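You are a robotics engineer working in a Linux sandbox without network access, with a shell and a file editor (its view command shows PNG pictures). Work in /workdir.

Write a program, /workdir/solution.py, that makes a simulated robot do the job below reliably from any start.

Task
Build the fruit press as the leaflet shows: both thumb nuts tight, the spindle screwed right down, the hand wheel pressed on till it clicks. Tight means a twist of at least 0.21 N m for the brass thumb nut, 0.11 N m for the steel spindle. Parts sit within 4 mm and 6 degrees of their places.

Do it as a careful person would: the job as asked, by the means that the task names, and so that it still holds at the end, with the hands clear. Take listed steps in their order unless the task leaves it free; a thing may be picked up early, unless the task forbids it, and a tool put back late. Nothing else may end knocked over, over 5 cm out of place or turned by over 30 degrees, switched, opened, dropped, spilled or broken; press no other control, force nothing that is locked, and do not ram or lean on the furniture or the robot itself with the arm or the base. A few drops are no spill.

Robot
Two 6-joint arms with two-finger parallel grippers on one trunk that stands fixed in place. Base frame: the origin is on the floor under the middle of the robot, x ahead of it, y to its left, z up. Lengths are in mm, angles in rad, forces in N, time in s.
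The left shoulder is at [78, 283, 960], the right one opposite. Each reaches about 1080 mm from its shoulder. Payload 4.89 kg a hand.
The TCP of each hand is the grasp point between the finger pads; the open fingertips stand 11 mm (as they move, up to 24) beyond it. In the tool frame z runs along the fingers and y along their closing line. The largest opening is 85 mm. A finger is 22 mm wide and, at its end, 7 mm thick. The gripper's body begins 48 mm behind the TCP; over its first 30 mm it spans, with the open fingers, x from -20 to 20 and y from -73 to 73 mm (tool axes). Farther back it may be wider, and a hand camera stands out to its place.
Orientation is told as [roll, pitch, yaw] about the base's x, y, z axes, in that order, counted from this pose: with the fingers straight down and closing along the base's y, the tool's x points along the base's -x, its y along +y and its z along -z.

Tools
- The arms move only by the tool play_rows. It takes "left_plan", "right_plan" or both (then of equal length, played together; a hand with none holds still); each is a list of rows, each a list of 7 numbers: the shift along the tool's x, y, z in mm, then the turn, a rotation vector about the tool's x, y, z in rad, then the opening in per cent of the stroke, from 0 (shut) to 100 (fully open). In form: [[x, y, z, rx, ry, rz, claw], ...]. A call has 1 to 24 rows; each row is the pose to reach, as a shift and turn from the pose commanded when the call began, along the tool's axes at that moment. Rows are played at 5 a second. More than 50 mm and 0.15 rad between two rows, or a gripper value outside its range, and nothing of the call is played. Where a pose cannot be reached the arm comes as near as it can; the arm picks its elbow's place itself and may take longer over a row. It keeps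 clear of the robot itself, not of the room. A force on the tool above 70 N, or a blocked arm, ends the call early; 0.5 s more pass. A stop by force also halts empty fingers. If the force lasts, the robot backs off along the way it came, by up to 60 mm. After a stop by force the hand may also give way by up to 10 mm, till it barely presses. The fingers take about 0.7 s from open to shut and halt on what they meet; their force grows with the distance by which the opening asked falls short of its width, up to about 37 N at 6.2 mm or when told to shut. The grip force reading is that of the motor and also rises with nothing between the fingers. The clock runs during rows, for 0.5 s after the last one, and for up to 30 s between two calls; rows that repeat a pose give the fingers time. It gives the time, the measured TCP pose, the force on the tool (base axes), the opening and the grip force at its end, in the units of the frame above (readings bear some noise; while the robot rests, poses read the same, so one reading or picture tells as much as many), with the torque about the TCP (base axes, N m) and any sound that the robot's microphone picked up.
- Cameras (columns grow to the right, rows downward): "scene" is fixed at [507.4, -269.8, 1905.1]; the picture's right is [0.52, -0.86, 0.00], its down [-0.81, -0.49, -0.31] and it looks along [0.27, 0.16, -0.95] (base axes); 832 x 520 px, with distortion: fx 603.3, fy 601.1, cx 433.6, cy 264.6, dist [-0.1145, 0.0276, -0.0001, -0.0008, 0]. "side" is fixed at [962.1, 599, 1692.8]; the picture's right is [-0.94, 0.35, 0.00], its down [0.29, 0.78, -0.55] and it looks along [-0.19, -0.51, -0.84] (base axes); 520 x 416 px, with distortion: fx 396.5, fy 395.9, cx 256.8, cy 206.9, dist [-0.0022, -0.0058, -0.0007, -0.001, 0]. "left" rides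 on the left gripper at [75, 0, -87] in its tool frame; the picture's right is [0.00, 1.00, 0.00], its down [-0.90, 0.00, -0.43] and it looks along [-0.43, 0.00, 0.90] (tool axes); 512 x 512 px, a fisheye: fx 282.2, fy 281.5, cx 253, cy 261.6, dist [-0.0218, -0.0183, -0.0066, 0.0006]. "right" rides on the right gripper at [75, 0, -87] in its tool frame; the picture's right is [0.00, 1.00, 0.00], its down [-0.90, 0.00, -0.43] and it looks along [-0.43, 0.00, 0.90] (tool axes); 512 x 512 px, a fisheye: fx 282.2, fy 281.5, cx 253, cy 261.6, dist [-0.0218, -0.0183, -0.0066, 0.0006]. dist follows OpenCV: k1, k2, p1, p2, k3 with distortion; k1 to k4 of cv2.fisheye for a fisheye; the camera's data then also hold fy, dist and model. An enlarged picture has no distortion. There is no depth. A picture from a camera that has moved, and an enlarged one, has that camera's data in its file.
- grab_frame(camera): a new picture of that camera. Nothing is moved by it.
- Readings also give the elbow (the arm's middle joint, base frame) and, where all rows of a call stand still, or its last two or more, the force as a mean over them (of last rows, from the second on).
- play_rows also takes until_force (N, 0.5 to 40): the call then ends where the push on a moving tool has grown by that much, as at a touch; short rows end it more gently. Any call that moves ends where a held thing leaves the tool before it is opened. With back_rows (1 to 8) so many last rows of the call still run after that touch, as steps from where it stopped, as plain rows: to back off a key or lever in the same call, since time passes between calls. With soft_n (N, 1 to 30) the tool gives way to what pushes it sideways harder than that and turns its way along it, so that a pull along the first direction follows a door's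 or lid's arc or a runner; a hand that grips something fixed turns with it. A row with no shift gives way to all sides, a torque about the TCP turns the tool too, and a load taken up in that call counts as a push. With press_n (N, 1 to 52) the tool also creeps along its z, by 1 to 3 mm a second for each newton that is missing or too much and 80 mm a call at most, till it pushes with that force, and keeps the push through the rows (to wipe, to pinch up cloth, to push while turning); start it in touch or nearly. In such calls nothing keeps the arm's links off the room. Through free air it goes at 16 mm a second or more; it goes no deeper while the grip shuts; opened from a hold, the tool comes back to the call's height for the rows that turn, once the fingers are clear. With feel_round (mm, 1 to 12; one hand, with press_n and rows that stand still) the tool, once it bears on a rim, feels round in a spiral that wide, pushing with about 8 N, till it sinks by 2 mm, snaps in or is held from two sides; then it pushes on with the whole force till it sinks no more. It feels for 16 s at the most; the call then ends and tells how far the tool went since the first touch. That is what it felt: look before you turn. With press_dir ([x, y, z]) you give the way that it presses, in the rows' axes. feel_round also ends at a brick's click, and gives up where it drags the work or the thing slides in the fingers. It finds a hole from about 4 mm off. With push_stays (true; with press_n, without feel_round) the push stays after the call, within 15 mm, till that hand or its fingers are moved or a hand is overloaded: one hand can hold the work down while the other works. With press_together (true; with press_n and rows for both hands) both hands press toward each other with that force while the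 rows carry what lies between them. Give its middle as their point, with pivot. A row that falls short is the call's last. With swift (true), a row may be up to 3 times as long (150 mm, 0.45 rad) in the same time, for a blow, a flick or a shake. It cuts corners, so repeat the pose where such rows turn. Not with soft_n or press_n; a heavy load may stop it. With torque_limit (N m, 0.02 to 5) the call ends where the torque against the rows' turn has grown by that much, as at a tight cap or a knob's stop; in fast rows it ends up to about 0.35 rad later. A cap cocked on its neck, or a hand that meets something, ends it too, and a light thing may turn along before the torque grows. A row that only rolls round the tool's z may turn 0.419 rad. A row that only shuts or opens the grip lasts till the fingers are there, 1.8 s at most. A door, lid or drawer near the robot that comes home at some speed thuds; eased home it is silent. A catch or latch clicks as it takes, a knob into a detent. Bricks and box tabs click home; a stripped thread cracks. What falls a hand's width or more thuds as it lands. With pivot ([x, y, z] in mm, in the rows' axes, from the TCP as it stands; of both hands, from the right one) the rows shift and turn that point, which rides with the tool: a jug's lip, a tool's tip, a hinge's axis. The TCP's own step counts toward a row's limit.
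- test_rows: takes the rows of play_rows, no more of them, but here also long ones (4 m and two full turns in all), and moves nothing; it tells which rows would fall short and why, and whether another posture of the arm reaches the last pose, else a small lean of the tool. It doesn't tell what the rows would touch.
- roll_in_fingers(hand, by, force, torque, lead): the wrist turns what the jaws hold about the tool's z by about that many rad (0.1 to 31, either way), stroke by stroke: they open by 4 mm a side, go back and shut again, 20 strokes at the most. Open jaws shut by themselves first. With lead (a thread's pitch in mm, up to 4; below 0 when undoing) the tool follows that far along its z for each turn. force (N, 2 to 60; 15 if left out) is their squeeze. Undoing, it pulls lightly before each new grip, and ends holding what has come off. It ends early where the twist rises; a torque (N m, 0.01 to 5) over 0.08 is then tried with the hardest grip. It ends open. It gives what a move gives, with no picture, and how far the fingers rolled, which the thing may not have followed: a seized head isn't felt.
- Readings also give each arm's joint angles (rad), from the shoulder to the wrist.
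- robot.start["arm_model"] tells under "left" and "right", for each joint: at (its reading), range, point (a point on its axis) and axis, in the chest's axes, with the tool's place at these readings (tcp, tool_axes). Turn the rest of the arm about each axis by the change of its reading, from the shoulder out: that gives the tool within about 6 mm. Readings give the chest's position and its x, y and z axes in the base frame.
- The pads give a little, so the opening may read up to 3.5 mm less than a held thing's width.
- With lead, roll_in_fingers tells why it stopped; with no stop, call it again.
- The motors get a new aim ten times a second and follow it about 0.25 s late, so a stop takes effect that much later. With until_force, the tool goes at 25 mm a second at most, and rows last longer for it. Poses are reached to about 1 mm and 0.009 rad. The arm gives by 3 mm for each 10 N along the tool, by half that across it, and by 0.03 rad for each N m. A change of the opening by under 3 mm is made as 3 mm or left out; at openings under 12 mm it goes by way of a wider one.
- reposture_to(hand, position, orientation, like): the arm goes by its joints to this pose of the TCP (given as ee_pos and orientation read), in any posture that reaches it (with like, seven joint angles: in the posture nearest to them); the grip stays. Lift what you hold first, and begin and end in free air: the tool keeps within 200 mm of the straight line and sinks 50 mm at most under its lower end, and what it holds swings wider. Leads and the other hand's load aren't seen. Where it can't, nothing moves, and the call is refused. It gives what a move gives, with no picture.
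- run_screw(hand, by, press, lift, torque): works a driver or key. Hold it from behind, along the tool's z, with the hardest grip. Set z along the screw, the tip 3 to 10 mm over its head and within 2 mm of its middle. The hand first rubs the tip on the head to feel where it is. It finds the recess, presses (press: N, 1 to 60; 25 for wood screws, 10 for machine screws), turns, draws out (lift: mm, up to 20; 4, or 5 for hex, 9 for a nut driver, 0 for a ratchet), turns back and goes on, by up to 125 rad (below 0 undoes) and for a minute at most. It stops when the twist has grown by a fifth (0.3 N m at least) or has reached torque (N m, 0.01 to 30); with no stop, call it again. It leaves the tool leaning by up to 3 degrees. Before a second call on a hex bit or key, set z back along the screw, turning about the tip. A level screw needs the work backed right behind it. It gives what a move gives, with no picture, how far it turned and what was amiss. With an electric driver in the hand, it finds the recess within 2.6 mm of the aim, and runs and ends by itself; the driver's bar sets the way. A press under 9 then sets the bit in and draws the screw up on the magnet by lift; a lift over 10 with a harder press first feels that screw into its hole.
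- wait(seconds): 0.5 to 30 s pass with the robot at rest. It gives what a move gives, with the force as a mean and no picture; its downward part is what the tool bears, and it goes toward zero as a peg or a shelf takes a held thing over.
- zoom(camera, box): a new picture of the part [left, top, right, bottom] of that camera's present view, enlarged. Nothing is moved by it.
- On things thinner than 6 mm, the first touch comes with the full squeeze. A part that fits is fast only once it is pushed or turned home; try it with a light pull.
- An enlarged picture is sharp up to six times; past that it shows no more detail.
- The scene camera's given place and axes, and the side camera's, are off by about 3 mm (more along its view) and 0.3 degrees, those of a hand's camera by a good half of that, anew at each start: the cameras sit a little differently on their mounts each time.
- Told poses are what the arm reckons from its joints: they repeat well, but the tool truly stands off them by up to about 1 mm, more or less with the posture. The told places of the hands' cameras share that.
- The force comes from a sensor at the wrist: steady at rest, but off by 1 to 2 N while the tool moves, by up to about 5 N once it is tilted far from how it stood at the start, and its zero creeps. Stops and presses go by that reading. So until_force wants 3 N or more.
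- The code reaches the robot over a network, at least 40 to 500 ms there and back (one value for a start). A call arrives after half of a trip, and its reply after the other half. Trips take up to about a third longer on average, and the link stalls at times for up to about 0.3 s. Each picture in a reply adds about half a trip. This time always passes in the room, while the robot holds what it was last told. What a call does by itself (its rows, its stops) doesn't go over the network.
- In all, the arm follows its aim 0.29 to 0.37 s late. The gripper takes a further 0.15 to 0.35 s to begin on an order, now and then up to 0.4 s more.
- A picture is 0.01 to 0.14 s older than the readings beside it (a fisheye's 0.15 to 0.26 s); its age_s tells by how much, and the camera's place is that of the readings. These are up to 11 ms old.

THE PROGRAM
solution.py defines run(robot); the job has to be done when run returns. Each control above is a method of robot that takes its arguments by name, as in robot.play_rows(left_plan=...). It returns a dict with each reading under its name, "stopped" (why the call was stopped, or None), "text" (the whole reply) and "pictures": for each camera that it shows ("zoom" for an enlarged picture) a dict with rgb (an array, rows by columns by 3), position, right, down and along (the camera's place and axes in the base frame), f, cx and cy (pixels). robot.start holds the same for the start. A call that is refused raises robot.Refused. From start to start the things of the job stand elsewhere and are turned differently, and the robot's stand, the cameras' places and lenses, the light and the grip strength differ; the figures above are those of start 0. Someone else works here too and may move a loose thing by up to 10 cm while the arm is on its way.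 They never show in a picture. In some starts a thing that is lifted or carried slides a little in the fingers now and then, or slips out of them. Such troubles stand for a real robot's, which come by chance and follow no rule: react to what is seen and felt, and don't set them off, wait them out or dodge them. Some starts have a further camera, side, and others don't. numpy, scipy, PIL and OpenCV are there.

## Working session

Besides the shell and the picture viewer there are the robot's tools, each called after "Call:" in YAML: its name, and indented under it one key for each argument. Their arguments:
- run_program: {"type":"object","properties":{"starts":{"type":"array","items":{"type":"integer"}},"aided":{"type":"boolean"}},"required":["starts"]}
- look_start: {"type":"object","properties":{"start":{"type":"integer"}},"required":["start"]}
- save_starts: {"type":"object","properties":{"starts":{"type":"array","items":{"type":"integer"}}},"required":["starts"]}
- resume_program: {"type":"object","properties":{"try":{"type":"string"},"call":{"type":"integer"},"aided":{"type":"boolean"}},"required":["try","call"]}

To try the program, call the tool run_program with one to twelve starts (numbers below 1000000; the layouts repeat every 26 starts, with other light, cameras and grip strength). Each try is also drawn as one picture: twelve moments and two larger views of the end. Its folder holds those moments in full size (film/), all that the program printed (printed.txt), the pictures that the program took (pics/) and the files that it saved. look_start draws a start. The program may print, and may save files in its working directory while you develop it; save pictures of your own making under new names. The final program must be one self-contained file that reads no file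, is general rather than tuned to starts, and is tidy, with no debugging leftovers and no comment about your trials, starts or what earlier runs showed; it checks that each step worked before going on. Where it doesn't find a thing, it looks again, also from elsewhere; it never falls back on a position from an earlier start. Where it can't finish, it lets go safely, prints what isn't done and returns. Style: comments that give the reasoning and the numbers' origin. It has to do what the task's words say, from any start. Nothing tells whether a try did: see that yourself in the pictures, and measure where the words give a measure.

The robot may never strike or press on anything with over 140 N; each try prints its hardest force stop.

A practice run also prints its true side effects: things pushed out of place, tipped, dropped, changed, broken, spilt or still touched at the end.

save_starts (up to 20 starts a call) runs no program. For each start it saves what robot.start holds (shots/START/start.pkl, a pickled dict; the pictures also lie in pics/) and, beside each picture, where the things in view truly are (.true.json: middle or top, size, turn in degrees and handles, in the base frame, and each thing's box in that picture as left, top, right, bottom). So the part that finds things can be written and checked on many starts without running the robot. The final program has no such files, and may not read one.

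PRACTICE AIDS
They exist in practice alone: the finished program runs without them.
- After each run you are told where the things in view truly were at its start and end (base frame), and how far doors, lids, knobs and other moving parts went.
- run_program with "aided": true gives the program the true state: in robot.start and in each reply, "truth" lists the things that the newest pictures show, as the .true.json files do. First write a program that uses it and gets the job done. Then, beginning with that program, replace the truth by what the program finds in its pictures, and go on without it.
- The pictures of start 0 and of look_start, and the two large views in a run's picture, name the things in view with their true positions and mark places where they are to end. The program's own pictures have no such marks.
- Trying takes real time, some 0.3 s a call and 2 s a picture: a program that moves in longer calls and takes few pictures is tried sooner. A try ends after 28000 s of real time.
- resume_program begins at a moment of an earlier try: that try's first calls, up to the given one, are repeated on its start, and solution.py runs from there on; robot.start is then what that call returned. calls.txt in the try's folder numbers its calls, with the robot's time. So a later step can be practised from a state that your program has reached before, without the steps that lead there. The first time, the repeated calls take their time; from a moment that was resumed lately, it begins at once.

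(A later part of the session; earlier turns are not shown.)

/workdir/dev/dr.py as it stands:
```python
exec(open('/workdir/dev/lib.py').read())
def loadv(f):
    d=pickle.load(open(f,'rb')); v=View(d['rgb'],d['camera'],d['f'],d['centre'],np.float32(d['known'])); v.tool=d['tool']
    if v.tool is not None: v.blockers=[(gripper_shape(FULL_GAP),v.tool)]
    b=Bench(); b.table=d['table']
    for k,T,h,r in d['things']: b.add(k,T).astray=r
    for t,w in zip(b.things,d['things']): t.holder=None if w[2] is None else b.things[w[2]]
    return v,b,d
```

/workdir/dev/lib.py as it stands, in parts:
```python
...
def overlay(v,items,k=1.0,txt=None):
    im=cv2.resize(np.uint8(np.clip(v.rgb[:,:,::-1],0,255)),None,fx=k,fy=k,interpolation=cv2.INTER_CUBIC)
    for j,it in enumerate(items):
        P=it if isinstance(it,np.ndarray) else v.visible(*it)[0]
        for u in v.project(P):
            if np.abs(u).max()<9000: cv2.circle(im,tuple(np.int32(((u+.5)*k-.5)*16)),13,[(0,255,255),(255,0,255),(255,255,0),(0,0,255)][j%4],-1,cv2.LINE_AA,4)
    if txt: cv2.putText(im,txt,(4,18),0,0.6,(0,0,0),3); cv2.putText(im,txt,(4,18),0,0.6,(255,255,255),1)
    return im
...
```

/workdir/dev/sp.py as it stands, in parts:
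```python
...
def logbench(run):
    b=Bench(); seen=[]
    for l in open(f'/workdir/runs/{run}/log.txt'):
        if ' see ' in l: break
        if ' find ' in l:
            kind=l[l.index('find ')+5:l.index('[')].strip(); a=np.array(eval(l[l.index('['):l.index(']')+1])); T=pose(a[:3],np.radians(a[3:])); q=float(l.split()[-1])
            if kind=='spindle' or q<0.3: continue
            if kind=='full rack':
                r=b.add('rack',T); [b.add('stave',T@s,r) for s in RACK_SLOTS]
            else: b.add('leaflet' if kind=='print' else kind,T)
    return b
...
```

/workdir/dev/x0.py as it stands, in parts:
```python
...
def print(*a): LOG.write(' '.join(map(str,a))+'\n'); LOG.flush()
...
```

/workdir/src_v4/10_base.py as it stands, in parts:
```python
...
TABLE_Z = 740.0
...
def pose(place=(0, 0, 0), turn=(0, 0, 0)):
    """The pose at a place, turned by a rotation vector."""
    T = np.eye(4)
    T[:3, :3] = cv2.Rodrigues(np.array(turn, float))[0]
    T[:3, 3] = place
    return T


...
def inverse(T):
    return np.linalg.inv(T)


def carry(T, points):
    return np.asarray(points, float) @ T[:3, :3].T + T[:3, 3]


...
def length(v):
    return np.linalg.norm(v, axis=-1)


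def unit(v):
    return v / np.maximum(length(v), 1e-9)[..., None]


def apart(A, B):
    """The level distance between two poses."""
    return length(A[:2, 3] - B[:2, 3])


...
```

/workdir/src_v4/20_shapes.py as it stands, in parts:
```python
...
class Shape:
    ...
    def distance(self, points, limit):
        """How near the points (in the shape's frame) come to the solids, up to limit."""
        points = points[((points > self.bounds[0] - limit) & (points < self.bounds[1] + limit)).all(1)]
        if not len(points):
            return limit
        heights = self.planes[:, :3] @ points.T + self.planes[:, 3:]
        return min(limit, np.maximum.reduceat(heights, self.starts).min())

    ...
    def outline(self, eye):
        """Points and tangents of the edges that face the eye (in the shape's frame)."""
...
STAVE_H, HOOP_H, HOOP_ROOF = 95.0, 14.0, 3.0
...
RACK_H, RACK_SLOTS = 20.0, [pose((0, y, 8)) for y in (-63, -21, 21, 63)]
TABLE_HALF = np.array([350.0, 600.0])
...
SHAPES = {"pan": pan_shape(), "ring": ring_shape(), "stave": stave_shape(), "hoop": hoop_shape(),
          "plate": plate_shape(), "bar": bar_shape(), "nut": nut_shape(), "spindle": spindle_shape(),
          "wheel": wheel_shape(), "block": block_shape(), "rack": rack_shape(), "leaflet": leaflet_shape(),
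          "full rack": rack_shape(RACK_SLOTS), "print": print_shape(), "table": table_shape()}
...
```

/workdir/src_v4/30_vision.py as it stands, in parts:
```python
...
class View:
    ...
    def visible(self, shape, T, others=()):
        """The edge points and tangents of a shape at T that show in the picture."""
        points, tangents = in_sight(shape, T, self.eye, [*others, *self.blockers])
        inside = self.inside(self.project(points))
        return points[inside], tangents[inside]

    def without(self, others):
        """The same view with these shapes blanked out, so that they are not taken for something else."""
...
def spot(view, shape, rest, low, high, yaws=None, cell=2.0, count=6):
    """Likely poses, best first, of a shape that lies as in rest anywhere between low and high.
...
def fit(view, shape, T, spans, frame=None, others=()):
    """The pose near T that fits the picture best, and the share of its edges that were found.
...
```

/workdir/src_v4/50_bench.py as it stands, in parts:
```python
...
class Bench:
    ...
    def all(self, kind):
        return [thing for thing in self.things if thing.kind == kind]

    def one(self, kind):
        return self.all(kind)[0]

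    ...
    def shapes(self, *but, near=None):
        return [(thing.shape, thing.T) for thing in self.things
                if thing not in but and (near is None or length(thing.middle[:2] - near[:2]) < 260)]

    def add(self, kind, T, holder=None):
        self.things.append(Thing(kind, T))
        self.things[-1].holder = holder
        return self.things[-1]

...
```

```bash
cd /workdir && cat > dev/t40.py <<'EOF'
exec(open('/workdir/dev/dr.py').read())
sh=SHAPES['stave']
def propped(lean,base,axis=X,half=4):
    return pose((base+STAVE_H/2*np.cos(lean)+half*np.sin(lean))*Z,lean*axis)@pose(-STAVE_H/2*Z)
RS=[propped(np.radians(l),b) for l,b in ((90,0),(72,0),(72,20),(50,10),(28,20),(14,20),(0,10))]+[propped(np.pi/2,0,Y,15)]
def free(view,T,others):
    for k in (1,0.5,0.3):
        mid=carry(T,STAVE_H/2*Z); F=view.camera.copy(); F[:3,3]=mid
        z=unit(mid-view.eye); x=unit(np.cross(F[:3,1],z)); F[:3,:3]=np.c_[x,np.cross(z,x),z]
        T,q=fit(view,sh,T,k*np.array([3,3,14,0.2,0.2,0.08]),F,others)
    return T,q
def target(b,t):
    S=[s for s in b.all('stave') if s.astray]
    # the dropped stave whose slot is empty is unknown: take astray ones as unknown
    return S
ims=[]
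for f in sorted(glob.glob('/workdir/runs/026*/close*.pkl')):
    v,b,d=loadv(f); t=d['target']
    if 'stave' not in t['name']: continue
    c=np.array(t['centre']); true=[np.array(u['centre']) for u in d['truth'] if 'stave' in u['name']]
    gone=[s for s in b.all('stave') if s.astray and min(length(s.middle-u) for u in true+[c+999])>9 or length(s.middle-c)<9]
    others=b.shapes(*gone,near=c); t0=time.time()
    w=v.without(v.blockers); mid=c[:2]+[7,-5]; R=[]
    for k,rest in enumerate(RS):
        for T in spot(w,sh,rest,mid-40,mid+40,cell=1.5,count=3):
            R.append((*free(v,T,others),k))
    R.sort(key=lambda r:-r[1])
    print(f.split('/')[3][-3:],t['tilt'],' | '.join('%d q%.2f %s t%.0f'%(k,q,(carry(T,47.5*Z)-c).round(1),np.degrees(np.arccos(abs(T[2,2])))) for T,q,k in R[:4]),'%.0fs'%(time.time()-t0))
    ims.append(cv2.resize(overlay(v,[v.visible(sh,R[0][0],others)[0]],1.0),(400,400),interpolation=cv2.INTER_AREA))
while len(ims)%4: ims.append(ims[0]*0)
cv2.imwrite('dbg/m.png',np.vstack([np.hstack(ims[i:i+4]) for i in range(0,len(ims),4)]))
EOF
python3 dev/t40.py
```

```text
105 90 6 q0.87 [37.  24.7 38.6] t7 | 7 q0.87 [0.3 0.3 0.3] t90 | 7 q0.62 [-1.8  1.3 -7.8] t87 | 0 q0.49 [ 54.2  22.5 -20.2] t74 22s
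107 23 7 q0.99 [ 26.3  31.9 -50.6] t89 | 0 q0.99 [ 27.  33. -63.] t89 | 4 q0.81 [-1.1 -0.   1. ] t23 | 5 q0.81 [-1.1  0.   1.1] t23 13s
108 70 3 q0.81 [-0.3  0.2  0.4] t68 | 7 q0.63 [ 20.8  -6.  -22. ] t87 | 2 q0.57 [ 0.4 -1.9  0.4] t85 | 7 q0.50 [  0.9  -0.8 -21.5] t90 15s
108 13 6 q0.72 [ 19.8 -45.6 -12.4] t0 | 0 q0.68 [  9.7 -33.5 -65.6] t90 | 7 q0.67 [ 44.4 -14.4 -51.2] t89 | 7 q0.58 [ 39.5 -35.8 -55.2] t73 11s
110 90 0 q0.81 [ 1.1 -1.2 -3.3] t90 | 1 q0.75 [ 1.5 -2.7 -9.3] t87 | 7 q0.63 [  3.6  -7.1 -10.7] t87 | 7 q0.63 [-4.4 10.8  6.2] t88 28s
115 90 0 q0.78 [ 0.4 -1.8 -0.9] t87 | 1 q0.69 [-0.8 -0.5  0.3] t84 | 2 q0.57 [-1.1 -0.3  1.8] t82 | 1 q0.56 [-26.9  20.2   0.2] t86 14s
116 90 7 q0.75 [-0.3  1.2  4. ] t90 | 7 q0.71 [-0.3  1.2  4.4] t90 | 7 q0.55 [-4.9  9.3  4.1] t88 | 0 q0.51 [15.7 -8.5  0.3] t89 26s
```

```bash
cd /workdir && cat > dev/t41.py <<'EOF'
exec(open('/workdir/dev/dr.py').read())
sh=SHAPES['stave']
def propped(lean,base,axis=X,half=4):
    return pose((base+STAVE_H/2*np.cos(lean)+half*np.sin(lean))*Z,lean*axis)@pose(-STAVE_H/2*Z)
RS=[propped(np.radians(l),b) for l,b in ((90,0),(72,0),(72,20),(50,10),(0,0))]+[propped(np.pi/2,0,Y,15)]
def free(view,T,others):
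    for k in (1,0.5,0.3):
        mid=carry(T,STAVE_H/2*Z); F=view.camera.copy(); F[:3,3]=mid
        z=unit(mid-view.eye); x=unit(np.cross(F[:3,1],z)); F[:3,:3]=np.c_[x,np.cross(z,x),z]
        T,q=fit(view,sh,T,k*np.array([3,3,14,0.2,0.2,0.08]),F,others)
    return T,q
def fallen(b,view,gone,low,high):
    others=b.shapes(*gone)
    view=view.without(view.blockers+b.shapes(*gone,*b.all('rack'),b.one('pan'),*[s for s in b.all('stave')])+[(SHAPES['table'],b.table)])
    bare=view.without([(s.shape,s.T) for s in b.all('stave') if s not in gone])
    def rated(T,q):
        near=[o for o in others if apart(o[1],T)<260]
        P=carry(T,sh.skin); room=min([P[:,2].min()-TABLE_Z]+[s.distance(carry(inverse(at),P),9) for s,at in near])
        shown=len(bare.visible(sh,T,near)[0])/max(1,len(sh.outline(carry(inverse(T),view.eye))[0]))
        return T,q*min(1,shown+0.4)-0.04*max(0,abs(room)-2)
    R=[]
    for k,rest in enumerate(RS):
        for T in spot(bare,sh,rest,low,high,count=4):
            R.append((*rated(*fit(bare,sh,T,[6,6,0,0,0,0.15],pose(carry(T,47.5*Z)),others)),k))
    for rack in b.all('rack'):
        for y,lean in itertools.product((-63,-21,21,63),(-0.36,-0.18,0,0.18,0.36)):
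            T=rack.T@pose((0,y,RACK_H+4*abs(lean)),lean*X)
            if (T[:2,3]>low-40).all() and (T[:2,3]<high+40).all():
                R.append((*rated(*fit(bare,sh,T,[16,21,0,0.09,0,0.2],others=others)),'p'))
    R.sort(key=lambda r:-r[1])
    for T,q,k in R[:8]:
        T,q=rated(*free(bare,T,others)); R.append((T,q-0.05,'f%s'%k))
    R.sort(key=lambda r:-r[1])
    return R
ims=[]
mode=sys.argv[1]
for f in sorted(glob.glob('/workdir/runs/026*/%s*.pkl'%mode)):
    v,b,d=loadv(f)
    true=[np.array(eval(l[l.index('['):l.index(']')+1])) for l in open(f.rsplit('/',1)[0]+'/log.txt') if 'TRUE oak' in l]
    true=[u for u in true if abs(u[2]-795)>3]
    if mode=='close':
        if 'stave' not in d['target']['name']: continue
        cs=[np.array(d['target']['centre'])]
    else: cs=true
    alltrue=[np.array(eval(l[l.index('['):l.index(']')+1])) for l in open(f.rsplit('/',1)[0]+'/log.txt') if 'TRUE oak' in l]
    gone=[s for s in b.all('stave') if s.astray and min(length(s.middle-u) for u in alltrue)>9]
    b.things=[t for t in b.things if not t.astray or t.kind=='stave' or mode=='scene']
    for c in cs:
        t0=time.time(); mid=c[:2]+[7,-5]
        if mode=='close': low,high=mid-40,mid+40
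        else: low,high=b.table[:2,3]-TABLE_HALF+12,b.table[:2,3]+TABLE_HALF-12; low[1]=-100
        R=fallen(b,v,gone,low,high)
        print(f.split('/')[3][-3:],c,' | '.join('%s q%.2f %s t%.0f'%(k,q,(carry(T,47.5*Z)-c).round(0),np.degrees(np.arccos(abs(T[2,2])))) for T,q,k in R[:4]),'%.0fs'%(time.time()-t0),flush=True)
        gone=gone[1:] and gone; b.add('stave',R[0][0])
EOF
(timeout 550 python3 dev/t41.py scene > dbg/a.txt 2>&1 &); timeout 550 python3 dev/t41.py close; sleep 100; cat dbg/a.txt
```

```text
105 [886.  11. 755.] 5 q0.71 [0. 0. 0.] t90 | f5 q0.67 [ 1.  0. -0.] t89 | fp q0.57 [27. 28. 45.] t11 | fp q0.54 [28. 27. 44.] t10 8s
107 [928. 186. 807.] fp q0.67 [-1.  0.  1.] t23 | fp q0.67 [-1.  0.  1.] t23 | fp q0.67 [-1.  0.  1.] t23 | fp q0.47 [-2. -4. 23.] t10 15s
108 [797.  33. 783.] f2 q0.77 [ 0. -0. -0.] t69 | f3 q0.74 [-0.  0.  0.] t68 | 2 q0.53 [ 2. -2. -5.] t72 | f2 q0.35 [ 2. -2. -8.] t86 7s
108 [908. 189. 809.] 0 q0.40 [ 12.  14. -65.] t90 | 5 q0.36 [ 42. -29. -54.] t90 | 2 q0.34 [ -0. -30. -31.] t72 | f0 q0.33 [ 12.  14. -65.] t90 9s
110 [686.   5. 744.] 0 q0.49 [0. 1. 0.] t90 | f0 q0.45 [ 1. -2. -5.] t89 | 5 q0.42 [-5. 13. 11.] t90 | f1 q0.39 [ 1. -0. -2.] t89 9s
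115 [734.  57. 744.] 0 q0.50 [-0. -2.  0.] t90 | 0 q0.48 [-22.  16.   0.] t90 | fp q0.47 [ 4. 45. 64.] t11 | p q0.44 [ 8. 44. 63.] t8 9s
116 [854. 154. 755.] 5 q0.71 [0. 0. 0.] t90 | 5 q0.71 [0. 0. 0.] t90 | f5 q0.62 [-0.  1.  4.] t90 | f5 q0.61 [-0.  1.  4.] t90 7s
105 [886.  11. 755.] f5 q0.69 [ 3. -1. -3.] t88 | 5 q0.63 [ 0. -1.  0.] t90 | 0 q0.59 [-82. 285. -11.] t90 | p q0.58 [31. 24. 53.] t9 6s
107 [928. 186. 807.] 2 q0.69 [-191.   23.  -29.] t72 | f2 q0.66 [-191.   21.  -25.] t71 | p q0.64 [-9. -4. 10.] t21 | p q0.56 [-5.  2. -5.] t22 7s
108 [797.  33. 783.] 2 q0.65 [ 2.  2. -5.] t72 | p q0.61 [122. 170.  22.] t13 | fp q0.61 [116. 162.  27.] t9 | f2 q0.59 [ 1.  1. -4.] t73 7s
108 [908. 189. 809.] p q0.61 [11. 14. -4.] t13 | fp q0.61 [5. 6. 1.] t9 | p q0.48 [ 9.  7. -2.] t6 | fp q0.43 [ 6.  9. -1.] t21 5s
110 [686.   5. 744.] 0 q0.81 [-0. -3.  0.] t90 | f1 q0.65 [ 3. -5. 17.] t82 | 1 q0.58 [ 3. -5. 14.] t72 | 5 q0.57 [  7. -12.  11.] t90 5s
111 [835. 135. 809.] p q0.62 [-1.  2.  0.] t1 | p q0.60 [-1.  3. -2.] t0 | 2 q0.60 [ -2. -15. -31.] t72 | f2 q0.57 [ -2. -15. -29.] t72 5s
115 [754. 184. 809.] p q0.69 [ 1.  3. -1.] t0 | fp q0.68 [ 1.  3. -1.] t1 | fp q0.66 [ 1.  2. -0.] t1 | fp q0.62 [-0. -2.  1.] t5 7s
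115 [734.  57. 744.] 2 q0.63 [ 1. 63. 34.] t72 | f2 q0.60 [ 1. 62. 37.] t71 | 2 q0.48 [-76.  27.  34.] t72 | f2 q0.48 [-76.  29.  32.] t75 6s
116 [854. 154. 755.] f5 q0.73 [ 3. -2. -1.] t87 | 5 q0.62 [ 1. -1.  0.] t90 | 0 q0.50 [  4.  21. -11.] t90 | p q0.48 [93.  3. 54.] t9 7s
```

```bash
cd /workdir && wc -l src/* && cat dev/build.py && cat src/10_base.py src/20_shapes.py
```

```text
    87 src/10_base.py
   355 src/20_shapes.py
   304 src/30_vision.py
   223 src/40_arm.py
   234 src/50_bench.py
   179 src/60_plan.py
   291 src/70_hands.py
   388 src/80_job.py
  2061 total
import glob,sys
src=''.join(open(f).read() for f in sorted(glob.glob('/workdir/src/*.py')))
for extra in sys.argv[1:]: src+='\n\n'+open('/workdir/dev/'+extra).read()
open('/workdir/solution.py','w').write(src.rstrip('\n')+'\n')
"""Builds the fruit press of the leaflet with two arms.

The scene camera gives a plan of the table. Every grasp and every joint is then
measured from close by with the hand's own camera, by fitting the part's edges, and
is checked afterwards by touch and by another picture. Lengths are in mm, angles in
rad, forces in N. A pose is a 4 x 4 matrix; a part's frame has its origin under its
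middle and z up. The parts' sizes were measured in the hand cameras' pictures.
"""
import collections
import copy
import dataclasses
import functools
import itertools
import types

import cv2
import numpy as np
from scipy.spatial import KDTree
from scipy.spatial.transform import Rotation

TABLE_Z = 740.0
X, Y, Z = np.eye(3)


class Trouble(Exception):
    """A step did not work; the message says what was seen or felt."""


# ---------------------------------------------------------------- poses

def pose(place=(0, 0, 0), turn=(0, 0, 0)):
    """The pose at a place, turned by a rotation vector."""
    T = np.eye(4)
    T[:3, :3] = cv2.Rodrigues(np.array(turn, float))[0]
    T[:3, 3] = place
    return T


def upright(x, y, z, yaw=0.0):
    return pose((x, y, z), yaw * Z)


def inverse(T):
    return np.linalg.inv(T)


def carry(T, points):
    return np.asarray(points, float) @ T[:3, :3].T + T[:3, 3]


def shifted(T, by):
    """T moved along the base's axes."""
    return pose(by) @ T


def turn_of(T):
    return Rotation.from_matrix(T[:3, :3]).as_rotvec()


def yaw_of(T):
    return np.arctan2(T[1, 0] - T[0, 1], T[0, 0] + T[1, 1])


def tilt_of(T):
    return np.arccos(np.clip(T[2, 2], -1, 1))


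def wrap(angle, period=2 * np.pi):
    return (angle + period / 2) % period - period / 2


def length(v):
    return np.linalg.norm(v, axis=-1)


def unit(v):
    return v / np.maximum(length(v), 1e-9)[..., None]


def apart(A, B):
    """The level distance between two poses."""
    return length(A[:2, 3] - B[:2, 3])


def heading(angle):
    return np.array([np.cos(angle), np.sin(angle), 0.0])


# ---------------------------------------------------------------- shapes

def rectangle(half_x, half_y):
    return np.array([[half_x, -half_y], [half_x, half_y], [-half_x, half_y], [-half_x, -half_y]])


def polygon(radius, sides):
    """A regular polygon with its corners on that radius and a side facing +x."""
    angles = (np.arange(sides) - 0.5) * 2 * np.pi / sides
    return radius * np.c_[np.cos(angles), np.sin(angles)]


def octagon(to_flat):
    return polygon(to_flat / np.cos(np.pi / 8), 8)


class Shape:
    """A thing's edges, to find it in pictures, and its convex solids, to keep clear of it.

    An edge sample holds a point, its tangent, the normals of the two faces that meet
    there, and whether it shows as a crease when both faces are in view. Otherwise it
    counts only where it is the outline.
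    """

    def __init__(self, period=0.0, samples=4, slop=0.35):
        self.period = period            # it looks the same after this turn; 0: it is round
        self.samples = samples          # the fewest on a straight edge
        self.slop = slop                # how far from their places its edges may show, as the light falls
        self.edges = np.zeros((0, 13))
        self.rods = []                  # cylinders: their outline depends on the viewpoint
        self.planes = np.zeros((0, 4))
        self.starts = []                # each solid's first plane
        self.corners = []               # each solid's corners
        self.skin = np.zeros((0, 3))    # points all over the solids

    def sweep(self, outline, profile, at=np.eye(4), creases=(), step=4.0):
        """Edges of a profile of (outward, z) swept round a polygon, or round the z axis.

        The profile runs anticlockwise round the material; creases are its indices.
        """
        profile = np.array(profile, float)
        along = unit(np.diff(profile, axis=0))
        faces = np.c_[along[:, 1], -along[:, 0]]
        for i, (out, z) in enumerate(profile[1:-1], 1):
            if outline is None:
                angles = np.linspace(0, 2 * np.pi, max(14, int(2 * np.pi * out / step)), endpoint=False)
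                normal = np.array([heading(a) for a in angles])
                points = normal * out + z * Z
                if abs(along[i, 0]) < 1e-6 and profile[i + 1, 1] - z > 6:
                    self.rods.append((carry(at, [z * Z, profile[i + 1, 1] * Z]), out))
            else:
                corners = np.c_[outline, np.zeros(len(outline))]
                sides = np.cross(unit(np.roll(corners, -1, 0) - corners), Z)
                before = np.roll(sides, 1, 0)
                corners = corners + out * (sides + before) / (1 + (sides * before).sum(1))[:, None] + z * Z
                runs = [self._run(a, b, step) for a, b in zip(corners, np.roll(corners, -1, 0))]
                points = np.vstack(runs)
                normal = np.repeat(sides, [len(run) for run in runs], 0)
                rise = profile[i + 1, 1] - z
                if abs(along[i, 0]) < 1e-6 and rise > 10:
                    for corner, a, b in zip(corners, sides, before):
                        self._add(at, self._run(corner, corner + rise * Z, step), Z, a, b, False)
            a, b = (normal * face[0] + Z * face[1] for face in faces[i - 1:i + 1])
            self._add(at, points, np.cross(Z, normal), a, b, i in creases)
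        return self

    def line(self, start, end, step=4.0):
        """An edge that shows from anywhere above."""
        start, end = np.array(start, float), np.array(end, float)
        self._add(np.eye(4), self._run(start, end, step), unit(end - start), Z, Z, True)
        return self

    def _run(self, a, b, step):
        count = max(self.samples, int(length(b - a) / step))
        return a + (b - a) * ((np.arange(count) + 1) / (count + 1))[:, None]

    def _add(self, at, points, tangent, a, b, crease):
        ways = [np.broadcast_to(v, points.shape) @ at[:3, :3].T for v in (tangent, a, b)]
        self.edges = np.vstack([self.edges, np.c_[(carry(at, points), *ways, np.full(len(points), crease))]])

    def solid(self, outline, low, high, at=np.eye(4), step=5.0):
        """An upright prism on a convex polygon."""
        corners = np.c_[outline, np.zeros(len(outline))]
        ahead = np.roll(corners, -1, 0)
        normals = np.vstack([np.cross(unit(ahead - corners), Z), Z, -Z]) @ at[:3, :3].T
        anchors = carry(at, np.vstack([corners, high * Z, low * Z]))
        self.starts.append(len(self.planes))
        self.corners.append(carry(at, np.vstack([corners + low * Z, corners + high * Z])))
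        self.planes = np.vstack([self.planes, np.c_[normals, -(normals * anchors).sum(1)]])
        rim = np.vstack([np.linspace(a, b, int(length(b - a) / step) + 1, endpoint=False)
                         for a, b in zip(corners, ahead)])
        middle = corners.mean(0)
        depth = int(length(rim - middle).min() / step) + 1
        skin = [rim + z * Z for z in np.linspace(low, high, int((high - low) / step) + 2)]
        skin += [(middle + (rim - middle) * k / depth + z * Z)[::max(1, depth // max(k, 1))]
                 for k in range(depth) for z in (low, high)]
        self.skin = np.vstack([self.skin, carry(at, np.vstack(skin))])
        self.bounds = self.skin.min(0), self.skin.max(0)
        self.hull = np.array(list(itertools.product(*zip(*self.bounds))))
        return self

    def box(self, xs, ys, zs, step=5.0):
        outline = rectangle(abs(xs[1] - xs[0]) / 2, abs(ys[1] - ys[0]) / 2) + [np.mean(xs), np.mean(ys)]
        return self.solid(outline, min(zs), max(zs), step=step)

    def wall(self, inner, outer, low, high, sides):
        """A ring of prisms, with these distances from the axis to its flats."""
        half = np.tan(np.pi / sides)
        piece = np.array([[inner, -inner * half], [outer, -outer * half], [outer, outer * half], [inner, inner * half]])
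        for k in range(sides):
            self.solid(piece, low, high, upright(0, 0, 0, 2 * np.pi * k / sides), step=8.0)
        return self

    def distance(self, points, limit):
        """How near the points (in the shape's frame) come to the solids, up to limit."""
        points = points[((points > self.bounds[0] - limit) & (points < self.bounds[1] + limit)).all(1)]
        if not len(points):
            return limit
        heights = self.planes[:, :3] @ points.T + self.planes[:, 3:]
        return min(limit, np.maximum.reduceat(heights, self.starts).min())

    def hides(self, points, eye, skin):
        """Which points the solids, grown by skin, hide from the eye (all in the shape's frame)."""
        if not self.starts:
            return np.zeros(len(points), bool)
        height = self.planes[:, :3] @ points.T + self.planes[:, 3:] - skin
        slope = self.planes[:, :3] @ (eye - points).T
        crossing = -height / np.where(np.abs(slope) < 1e-9, 1e-9, slope)
        enters = np.maximum.reduceat(np.where(slope <= -1e-9, crossing, 0), self.starts)
        leaves = np.minimum.reduceat(np.where(slope > -1e-9, crossing, 1), self.starts)
        return (np.maximum(enters, 0) < np.minimum(leaves, 0.9)).any(0)     # short of the camera's own housing

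    def outline(self, eye):
        """Points and tangents of the edges that face the eye (in the shape's frame)."""
        points, tangents, a, b = (self.edges[:, k:k + 3] for k in (0, 3, 6, 9))
        sight = unit(eye - points)
        front_a, front_b = (a * sight).sum(1) > 0, (b * sight).sum(1) > 0
        shown = (front_a != front_b) | (front_a & front_b & (self.edges[:, 12] > 0))
        points, tangents = [points[shown]], [tangents[shown]]
        for ends, radius in self.rods:
            axis = unit(ends[1] - ends[0])
            across = np.cross(axis, eye - ends[0])
            if length(across) > 2.5 * radius:
                near = radius / length(across)
                for side in (1, -1):
                    out = side * np.sqrt(1 - near ** 2) * unit(across) + near * np.cross(unit(across), axis)
                    points.append(self._run(*ends, 1.2 + length(ends[1] - ends[0]) / 60) + radius * out)
                    tangents.append(np.tile(axis, (len(points[-1]), 1)))
        return np.vstack(points), np.vstack(tangents)


def slab(height, bevel=0.4, low=0.0, out=0.0):
    """The profile of a flat part with a bevelled top edge; its top's edge is index 3."""
    return [(out - 1, low), (out, low), (out, height - bevel), (out - bevel, height), (out - bevel - 1, height)]


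def hole(radius, top):
    """The profile of a hole's mouth; its edge is index 1."""
    return [(radius + 1, top), (radius, top), (radius, top - 1)]


# Heights are counted from each part's own foot.
POST_X, SHOULDER, STUD_TOP = 85.0, 165.0, 199.0
FLOOR, BOSS = 36.0, 42.0                # the pan's floor and the octagon on it
RING_H, SLOT_R, SLOT_FLOOR = 16.0, 50.0, 3.0
STAVE_H, HOOP_H, HOOP_ROOF = 95.0, 14.0, 3.0
PLATE_H, BAR_H, BUSH_H, NUT_H = 104.0, 18.0, 21.0, 14.0
COLLAR_LOW, COLLAR_TOP, SPINDLE_H, COLLAR_R = 38.0, 54.0, 66.0, 12.9
WHEEL_H, BLOCK_H, BLOCK_HOLE = 22.0, 33.0, pose(6 * Z)
RACK_H, RACK_SLOTS = 20.0, [pose((0, y, 8)) for y in (-63, -21, 21, 63)]
TABLE_HALF = np.array([350.0, 600.0])


def pan_shape():
    """The posts stand on the x axis and the spout points along -y."""
    pan = Shape(2 * np.pi)
    pan.sweep(None, [(100, 30), (102.3, 31), (104.1, 47.6), (103.2, 48.8), (101, 48.8)], step=6)
    pan.edges = pan.edges[(np.abs(pan.edges[:, 0]) > 20) | (pan.edges[:, 1] > 0)]
    pan.sweep(octagon(40), [(0, FLOOR), (0, BOSS), (-1, BOSS)], creases=[1])
    for side in (1, -1):
        at = pose(side * POST_X * X)
        pan.sweep(None, [(6, 90), (7.5, 90), (7.5, SHOULDER), (6, SHOULDER)], at, creases=[2])
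        pan.sweep(None, [(3, SHOULDER), (3.8, SHOULDER), (3.8, 196.5), (3, STUD_TOP), (2, STUD_TOP)], at, creases=[3])
        pan.solid(polygon(7.5, 12), FLOOR, SHOULDER, at).solid(polygon(3.8, 8), SHOULDER, STUD_TOP - 0.5, at)
        pan.line((side * 14, -106, 47), (side * 14, -126, 47))
    pan.edges = pan.edges[np.abs(pan.edges[:, 2] - 90) > 0.1]
    pan.line((-11, -126, FLOOR), (11, -126, FLOOR))
    pan.solid(polygon(102, 24), 30, FLOOR, step=12).solid(octagon(40), FLOOR, BOSS, step=12)
    pan.solid(polygon(94, 16), 0, 30, step=12)      # round all the feet
    return pan.wall(100.3, 103, FLOOR, 48.5, 24).box((-14, 14), (-126, -102), (33, 47))


def ring_shape():
    ring = Shape(np.pi / 4)
    ring.sweep(octagon(50), [(0, 0), (9, 0), (9, RING_H), (-9, RING_H), (-9, 0), (0, 0)], creases=[2, 3])
    for k in range(8):
        ring.sweep(rectangle(5.45, 16.5), hole(0, RING_H), upright(0, 0, 0, k * np.pi / 4) @ pose(SLOT_R * X),
                   creases=[1], step=7)
    return ring.wall(41, 59, 0, RING_H, 8)


def stave_shape():
    """Seen edge-on, only its short edges tell where it is along its width, so they get many samples."""
    stave = Shape(np.pi, samples=14)
    profile = [(-3, 0), (-1.5, 0), (0, 1.5), (0, STAVE_H - 1.5), (-1.5, STAVE_H), (-3, STAVE_H)]
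    stave.sweep(rectangle(15, 4), profile, creases=[3, 4], step=2.5)
    return stave.solid(rectangle(15, 4), 1.5, STAVE_H - 1.5).solid(rectangle(13.5, 2.5), 0, STAVE_H)


def hoop_shape():
    """Its outer wall mirrors the table and hardly shows; of its 1.2 mm bevels either edge may."""
    hoop = Shape(slop=0.9).sweep(None, [(59.5, 13), (59.5, HOOP_H), (43, HOOP_H), (43, 13)], creases=[1, 2])
    return hoop.sweep(None, [(42.3, 1), (42.3, 0), (44, 0)]).wall(42.6, 59.8, 0, HOOP_H - 0.5, 24)


def plate_shape():
    plate = Shape().sweep(None, [(39, 0), (39.9, 0), (39.9, 13), (39, 13)], creases=[2])
    plate.sweep(None, [(18, 16), (18, 16.8), (9, 20)], creases=[1])
    plate.sweep(None, [(10, 19), (9, 20), (9, PLATE_H - 1.5), (8, PLATE_H), (6, PLATE_H)], creases=[3])
    return plate.solid(polygon(40, 20), 0, 13, step=8).solid(polygon(9, 12), 13, PLATE_H - 0.5)


def bar_shape():
    bar = Shape(np.pi).sweep(rectangle(100, 14), slab(BAR_H), creases=[3])
    for side in (1, -1):
        bar.sweep(None, hole(4.8, BAR_H), pose(side * POST_X * X), creases=[1])
    bar.sweep(None, [(12, BAR_H), (12, BUSH_H), (7.3, BUSH_H), (6.3, BUSH_H - 1)], creases=[1, 2], step=2.5)
    return bar.solid(rectangle(100, 14), 0, BAR_H).solid(polygon(12, 12), BAR_H, BUSH_H)


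def nut_shape():
    profile = [(7, 0), (8, 0), (8, 4.5), (14, 4.5), (14.65, 5.2), (14.65, 13.3), (14.1, NUT_H), (4.3, NUT_H), (4.3, 13)]
    nut = Shape().sweep(None, profile, creases=[6, 7], step=2)
    return nut.solid(polygon(14.5, 16), 5, NUT_H - 0.3).solid(polygon(8, 12), 0, 5)


def spindle_shape():
    """A plain tip, the thread, the collar, and the pin for the wheel."""
    spindle = Shape(slop=0.6).sweep(None, [(3, 0), (4.2, 0), (4.2, 1)], step=1.5)
    profile = [(6, COLLAR_LOW), (COLLAR_R, COLLAR_LOW), (COLLAR_R, COLLAR_TOP), (6, COLLAR_TOP)]
    spindle.sweep(None, profile, creases=[2], step=1.5)
    spindle.sweep(None, [(6, 65), (5, SPINDLE_H), (4, SPINDLE_H)], creases=[1], step=1.5)
    for radius, low, high in ((4.5, 1, 8), (5.7, 8, COLLAR_LOW), (6, COLLAR_TOP, SPINDLE_H - 1)):
        spindle.rods.append((np.array([low * Z, high * Z]), radius))
        spindle.solid(polygon(radius, 12), low, high)
    return spindle.solid(polygon(COLLAR_R, 16), COLLAR_LOW, COLLAR_TOP)


def wheel_shape():
    tube = [(37.2 + 4.7 * np.cos(a), 4.5 + 4.6 * np.sin(a)) for a in np.arange(-5, 14) * np.pi / 8]
    wheel = Shape(slop=0.6).sweep(None, tube)
    wheel.sweep(None, [(13, 9), (12.6, 10), (12.6, 20.2), (11.6, 21.8), (8, WHEEL_H + 0.5), (0, 23)], step=2.5)
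    return wheel.wall(34.5, 39.8, 1.2, 7.8, 16).solid(polygon(12.4, 12), 0, 21).solid(polygon(34, 12), 4, 4.5, step=10)


def block_shape():
    block = Shape(np.pi / 2).sweep(rectangle(25, 25), slab(BLOCK_H), creases=[3])
    block.sweep(rectangle(7, 7), hole(0, BLOCK_H), creases=[1])
    return block.wall(7, 25, 0, BLOCK_H, 4)


def rack_shape(slots=()):
    rack = Shape(np.pi).sweep(rectangle(28.3, 85.6), slab(RACK_H), creases=[3])
    for slot in slots:
        rack.sweep(rectangle(15, 4), slab(STAVE_H, 1.5), slot, creases=[3]).solid(rectangle(15, 4), 0, STAVE_H - 1, slot)
    return rack.solid(rectangle(28.3, 85.6), 0, RACK_H, step=8)


def leaflet_shape():
    """The room taken by the leaflet's stand, with 12 mm to spare; the origin is its lower edge's middle."""
    return Shape().solid(np.array([[-14, 0], [220, 0], [138, 280]]), -222, 222, pose(turn=X * np.pi / 2), step=40)


def print_shape():
    """The leaflet's edges and the lines between its 4 x 3 panels. It faces -x and leans back by 28 degrees."""
    sheet, up = Shape(2 * np.pi), unit(np.array([142.0, 0, 264]))
    for height in (0, 88, 177, 266, 300):
        sheet.line(height * up - 205 * Y, height * up + 205 * Y, step=10)
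    for y in (-209, -101, 0, 101, 209):
        sheet.line(y * Y, y * Y + 266 * up, step=8)
    return sheet


def table_shape():
    """Only its four edges."""
    table = Shape(np.pi)
    corners = np.c_[rectangle(*TABLE_HALF), np.zeros(4)]
    for k, (start, end) in enumerate(zip(corners, np.roll(corners, -1, 0))):
        table.corners.append(np.array([start, end, start * 1.02 - 30 * Z, end * 1.02 - 30 * Z]))
        if k:                           # the far edge meets the wall and hardly shows
            table.line(start, end, step=10)
    return table


SHAPES = {"pan": pan_shape(), "ring": ring_shape(), "stave": stave_shape(), "hoop": hoop_shape(),
          "plate": plate_shape(), "bar": bar_shape(), "nut": nut_shape(), "spindle": spindle_shape(),
          "wheel": wheel_shape(), "block": block_shape(), "rack": rack_shape(), "leaflet": leaflet_shape(),
          "full rack": rack_shape(RACK_SLOTS), "print": print_shape(), "table": table_shape()}


# ---------------------------------------------------------------- the gripper, in tool axes

FULL_GAP = 85.3
CAMERA = pose((75, 0, -87))
CAMERA[:3, :3] = np.array([[0, 1, 0], [-0.9026, 0, -0.4305], [-0.4305, 0, 0.9026]]).T


def fingertip(gap):
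    """How far the tips stand beyond the TCP: they swing on 57.5 mm links, from 11 mm when open."""
    return np.sqrt(57.5 ** 2 - (gap / 2 - 5.5) ** 2) - 32.9


GRIPPERS = {}


def gripper_shape(gap):
    """The hand with its camera at this opening; its edges are those of the pads."""
    gap = min(round(gap), FULL_GAP) if gap < FULL_GAP - 0.5 else FULL_GAP
    if gap not in GRIPPERS:
        g, t = gap / 2, fingertip(gap)
        hand = Shape()
        for s in (1, -1):
            hand.box((-11, 11), (s * g, s * (g + 7)), (t - 37.5, t), step=4)
            hand.box((-7.5, 7.5), (s * (g + 7), s * (g + 13.5)), (t - 40, t - 6))
            hand.box((-16, 16), (s * (g + 1), s * (g + 14)), (t - 56, t - 39), step=6)
            elbow = np.array([s * (57 + 0.22 * g), -65 - 0.45 * g])
            links = ((s * (g + 14), t - 46), (s * (g + 27), t - 50), 13.5), \
                    ((s * (g + 27), t - 50), elbow, 13.5), ((s * (g + 7), t - 52), (s * 13, -80), 19.5)
            for start, end, half in links:
                start, end = np.array(start), np.array(end)
                way = unit(end - start)
                axes = np.array([way, [-way[1], way[0]]])
                outline = rectangle(length(end - start) / 2 + 3, 7) @ axes + (start + end) / 2
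                hand.solid(outline, -half, half, pose(turn=np.ones(3) * 2 * np.pi / 27 ** 0.5), step=6)
        hand.box((-15, 15), (-24, 24), (-80, -48), step=7).box((-20, 20), (-44, 44), (-95, -62), step=7)
        hand.solid(polygon(39, 16), -200, -95, step=9).box((-56, -31), (-18, 18), (-120, -80), step=7)
        hand.solid(rectangle(16, 15), -27, -1, CAMERA, step=7).box((35, 70), (-8, 8), (-124, -100), step=8)
        GRIPPERS[gap] = hand
    return GRIPPERS[gap]


def pads_shape():
    """The open pads' edges that the hand's camera sees: a gauge for how it sits on its mount."""
    pads, g, t = Shape(), FULL_GAP / 2, fingertip(FULL_GAP)
    for s in (1, -1):
        for start, end in (((-11, g, t - 36), (-11, g, t - 5)), ((-6, g, t), (6, g, t)),
                           ((11, g + 1.25, t - 37), (11, g + 1.25, t - 5)),
                           ((11, g + 6.6, t - 37), (11, g + 6.6, t - 5)),
                           ((11, g + 1.3, t - 37.2), (11, g + 6.6, t - 37.2)),
                           ((9.8, g, t - 1.2), (9.8, g + 6.6, t - 1.2))):
            pads.line(np.array(start) * [1, s, 1], np.array(end) * [1, s, 1], step=1.2)
    pads.edges[:, 6:12] = np.tile(-Z, 2)
    return pads
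```

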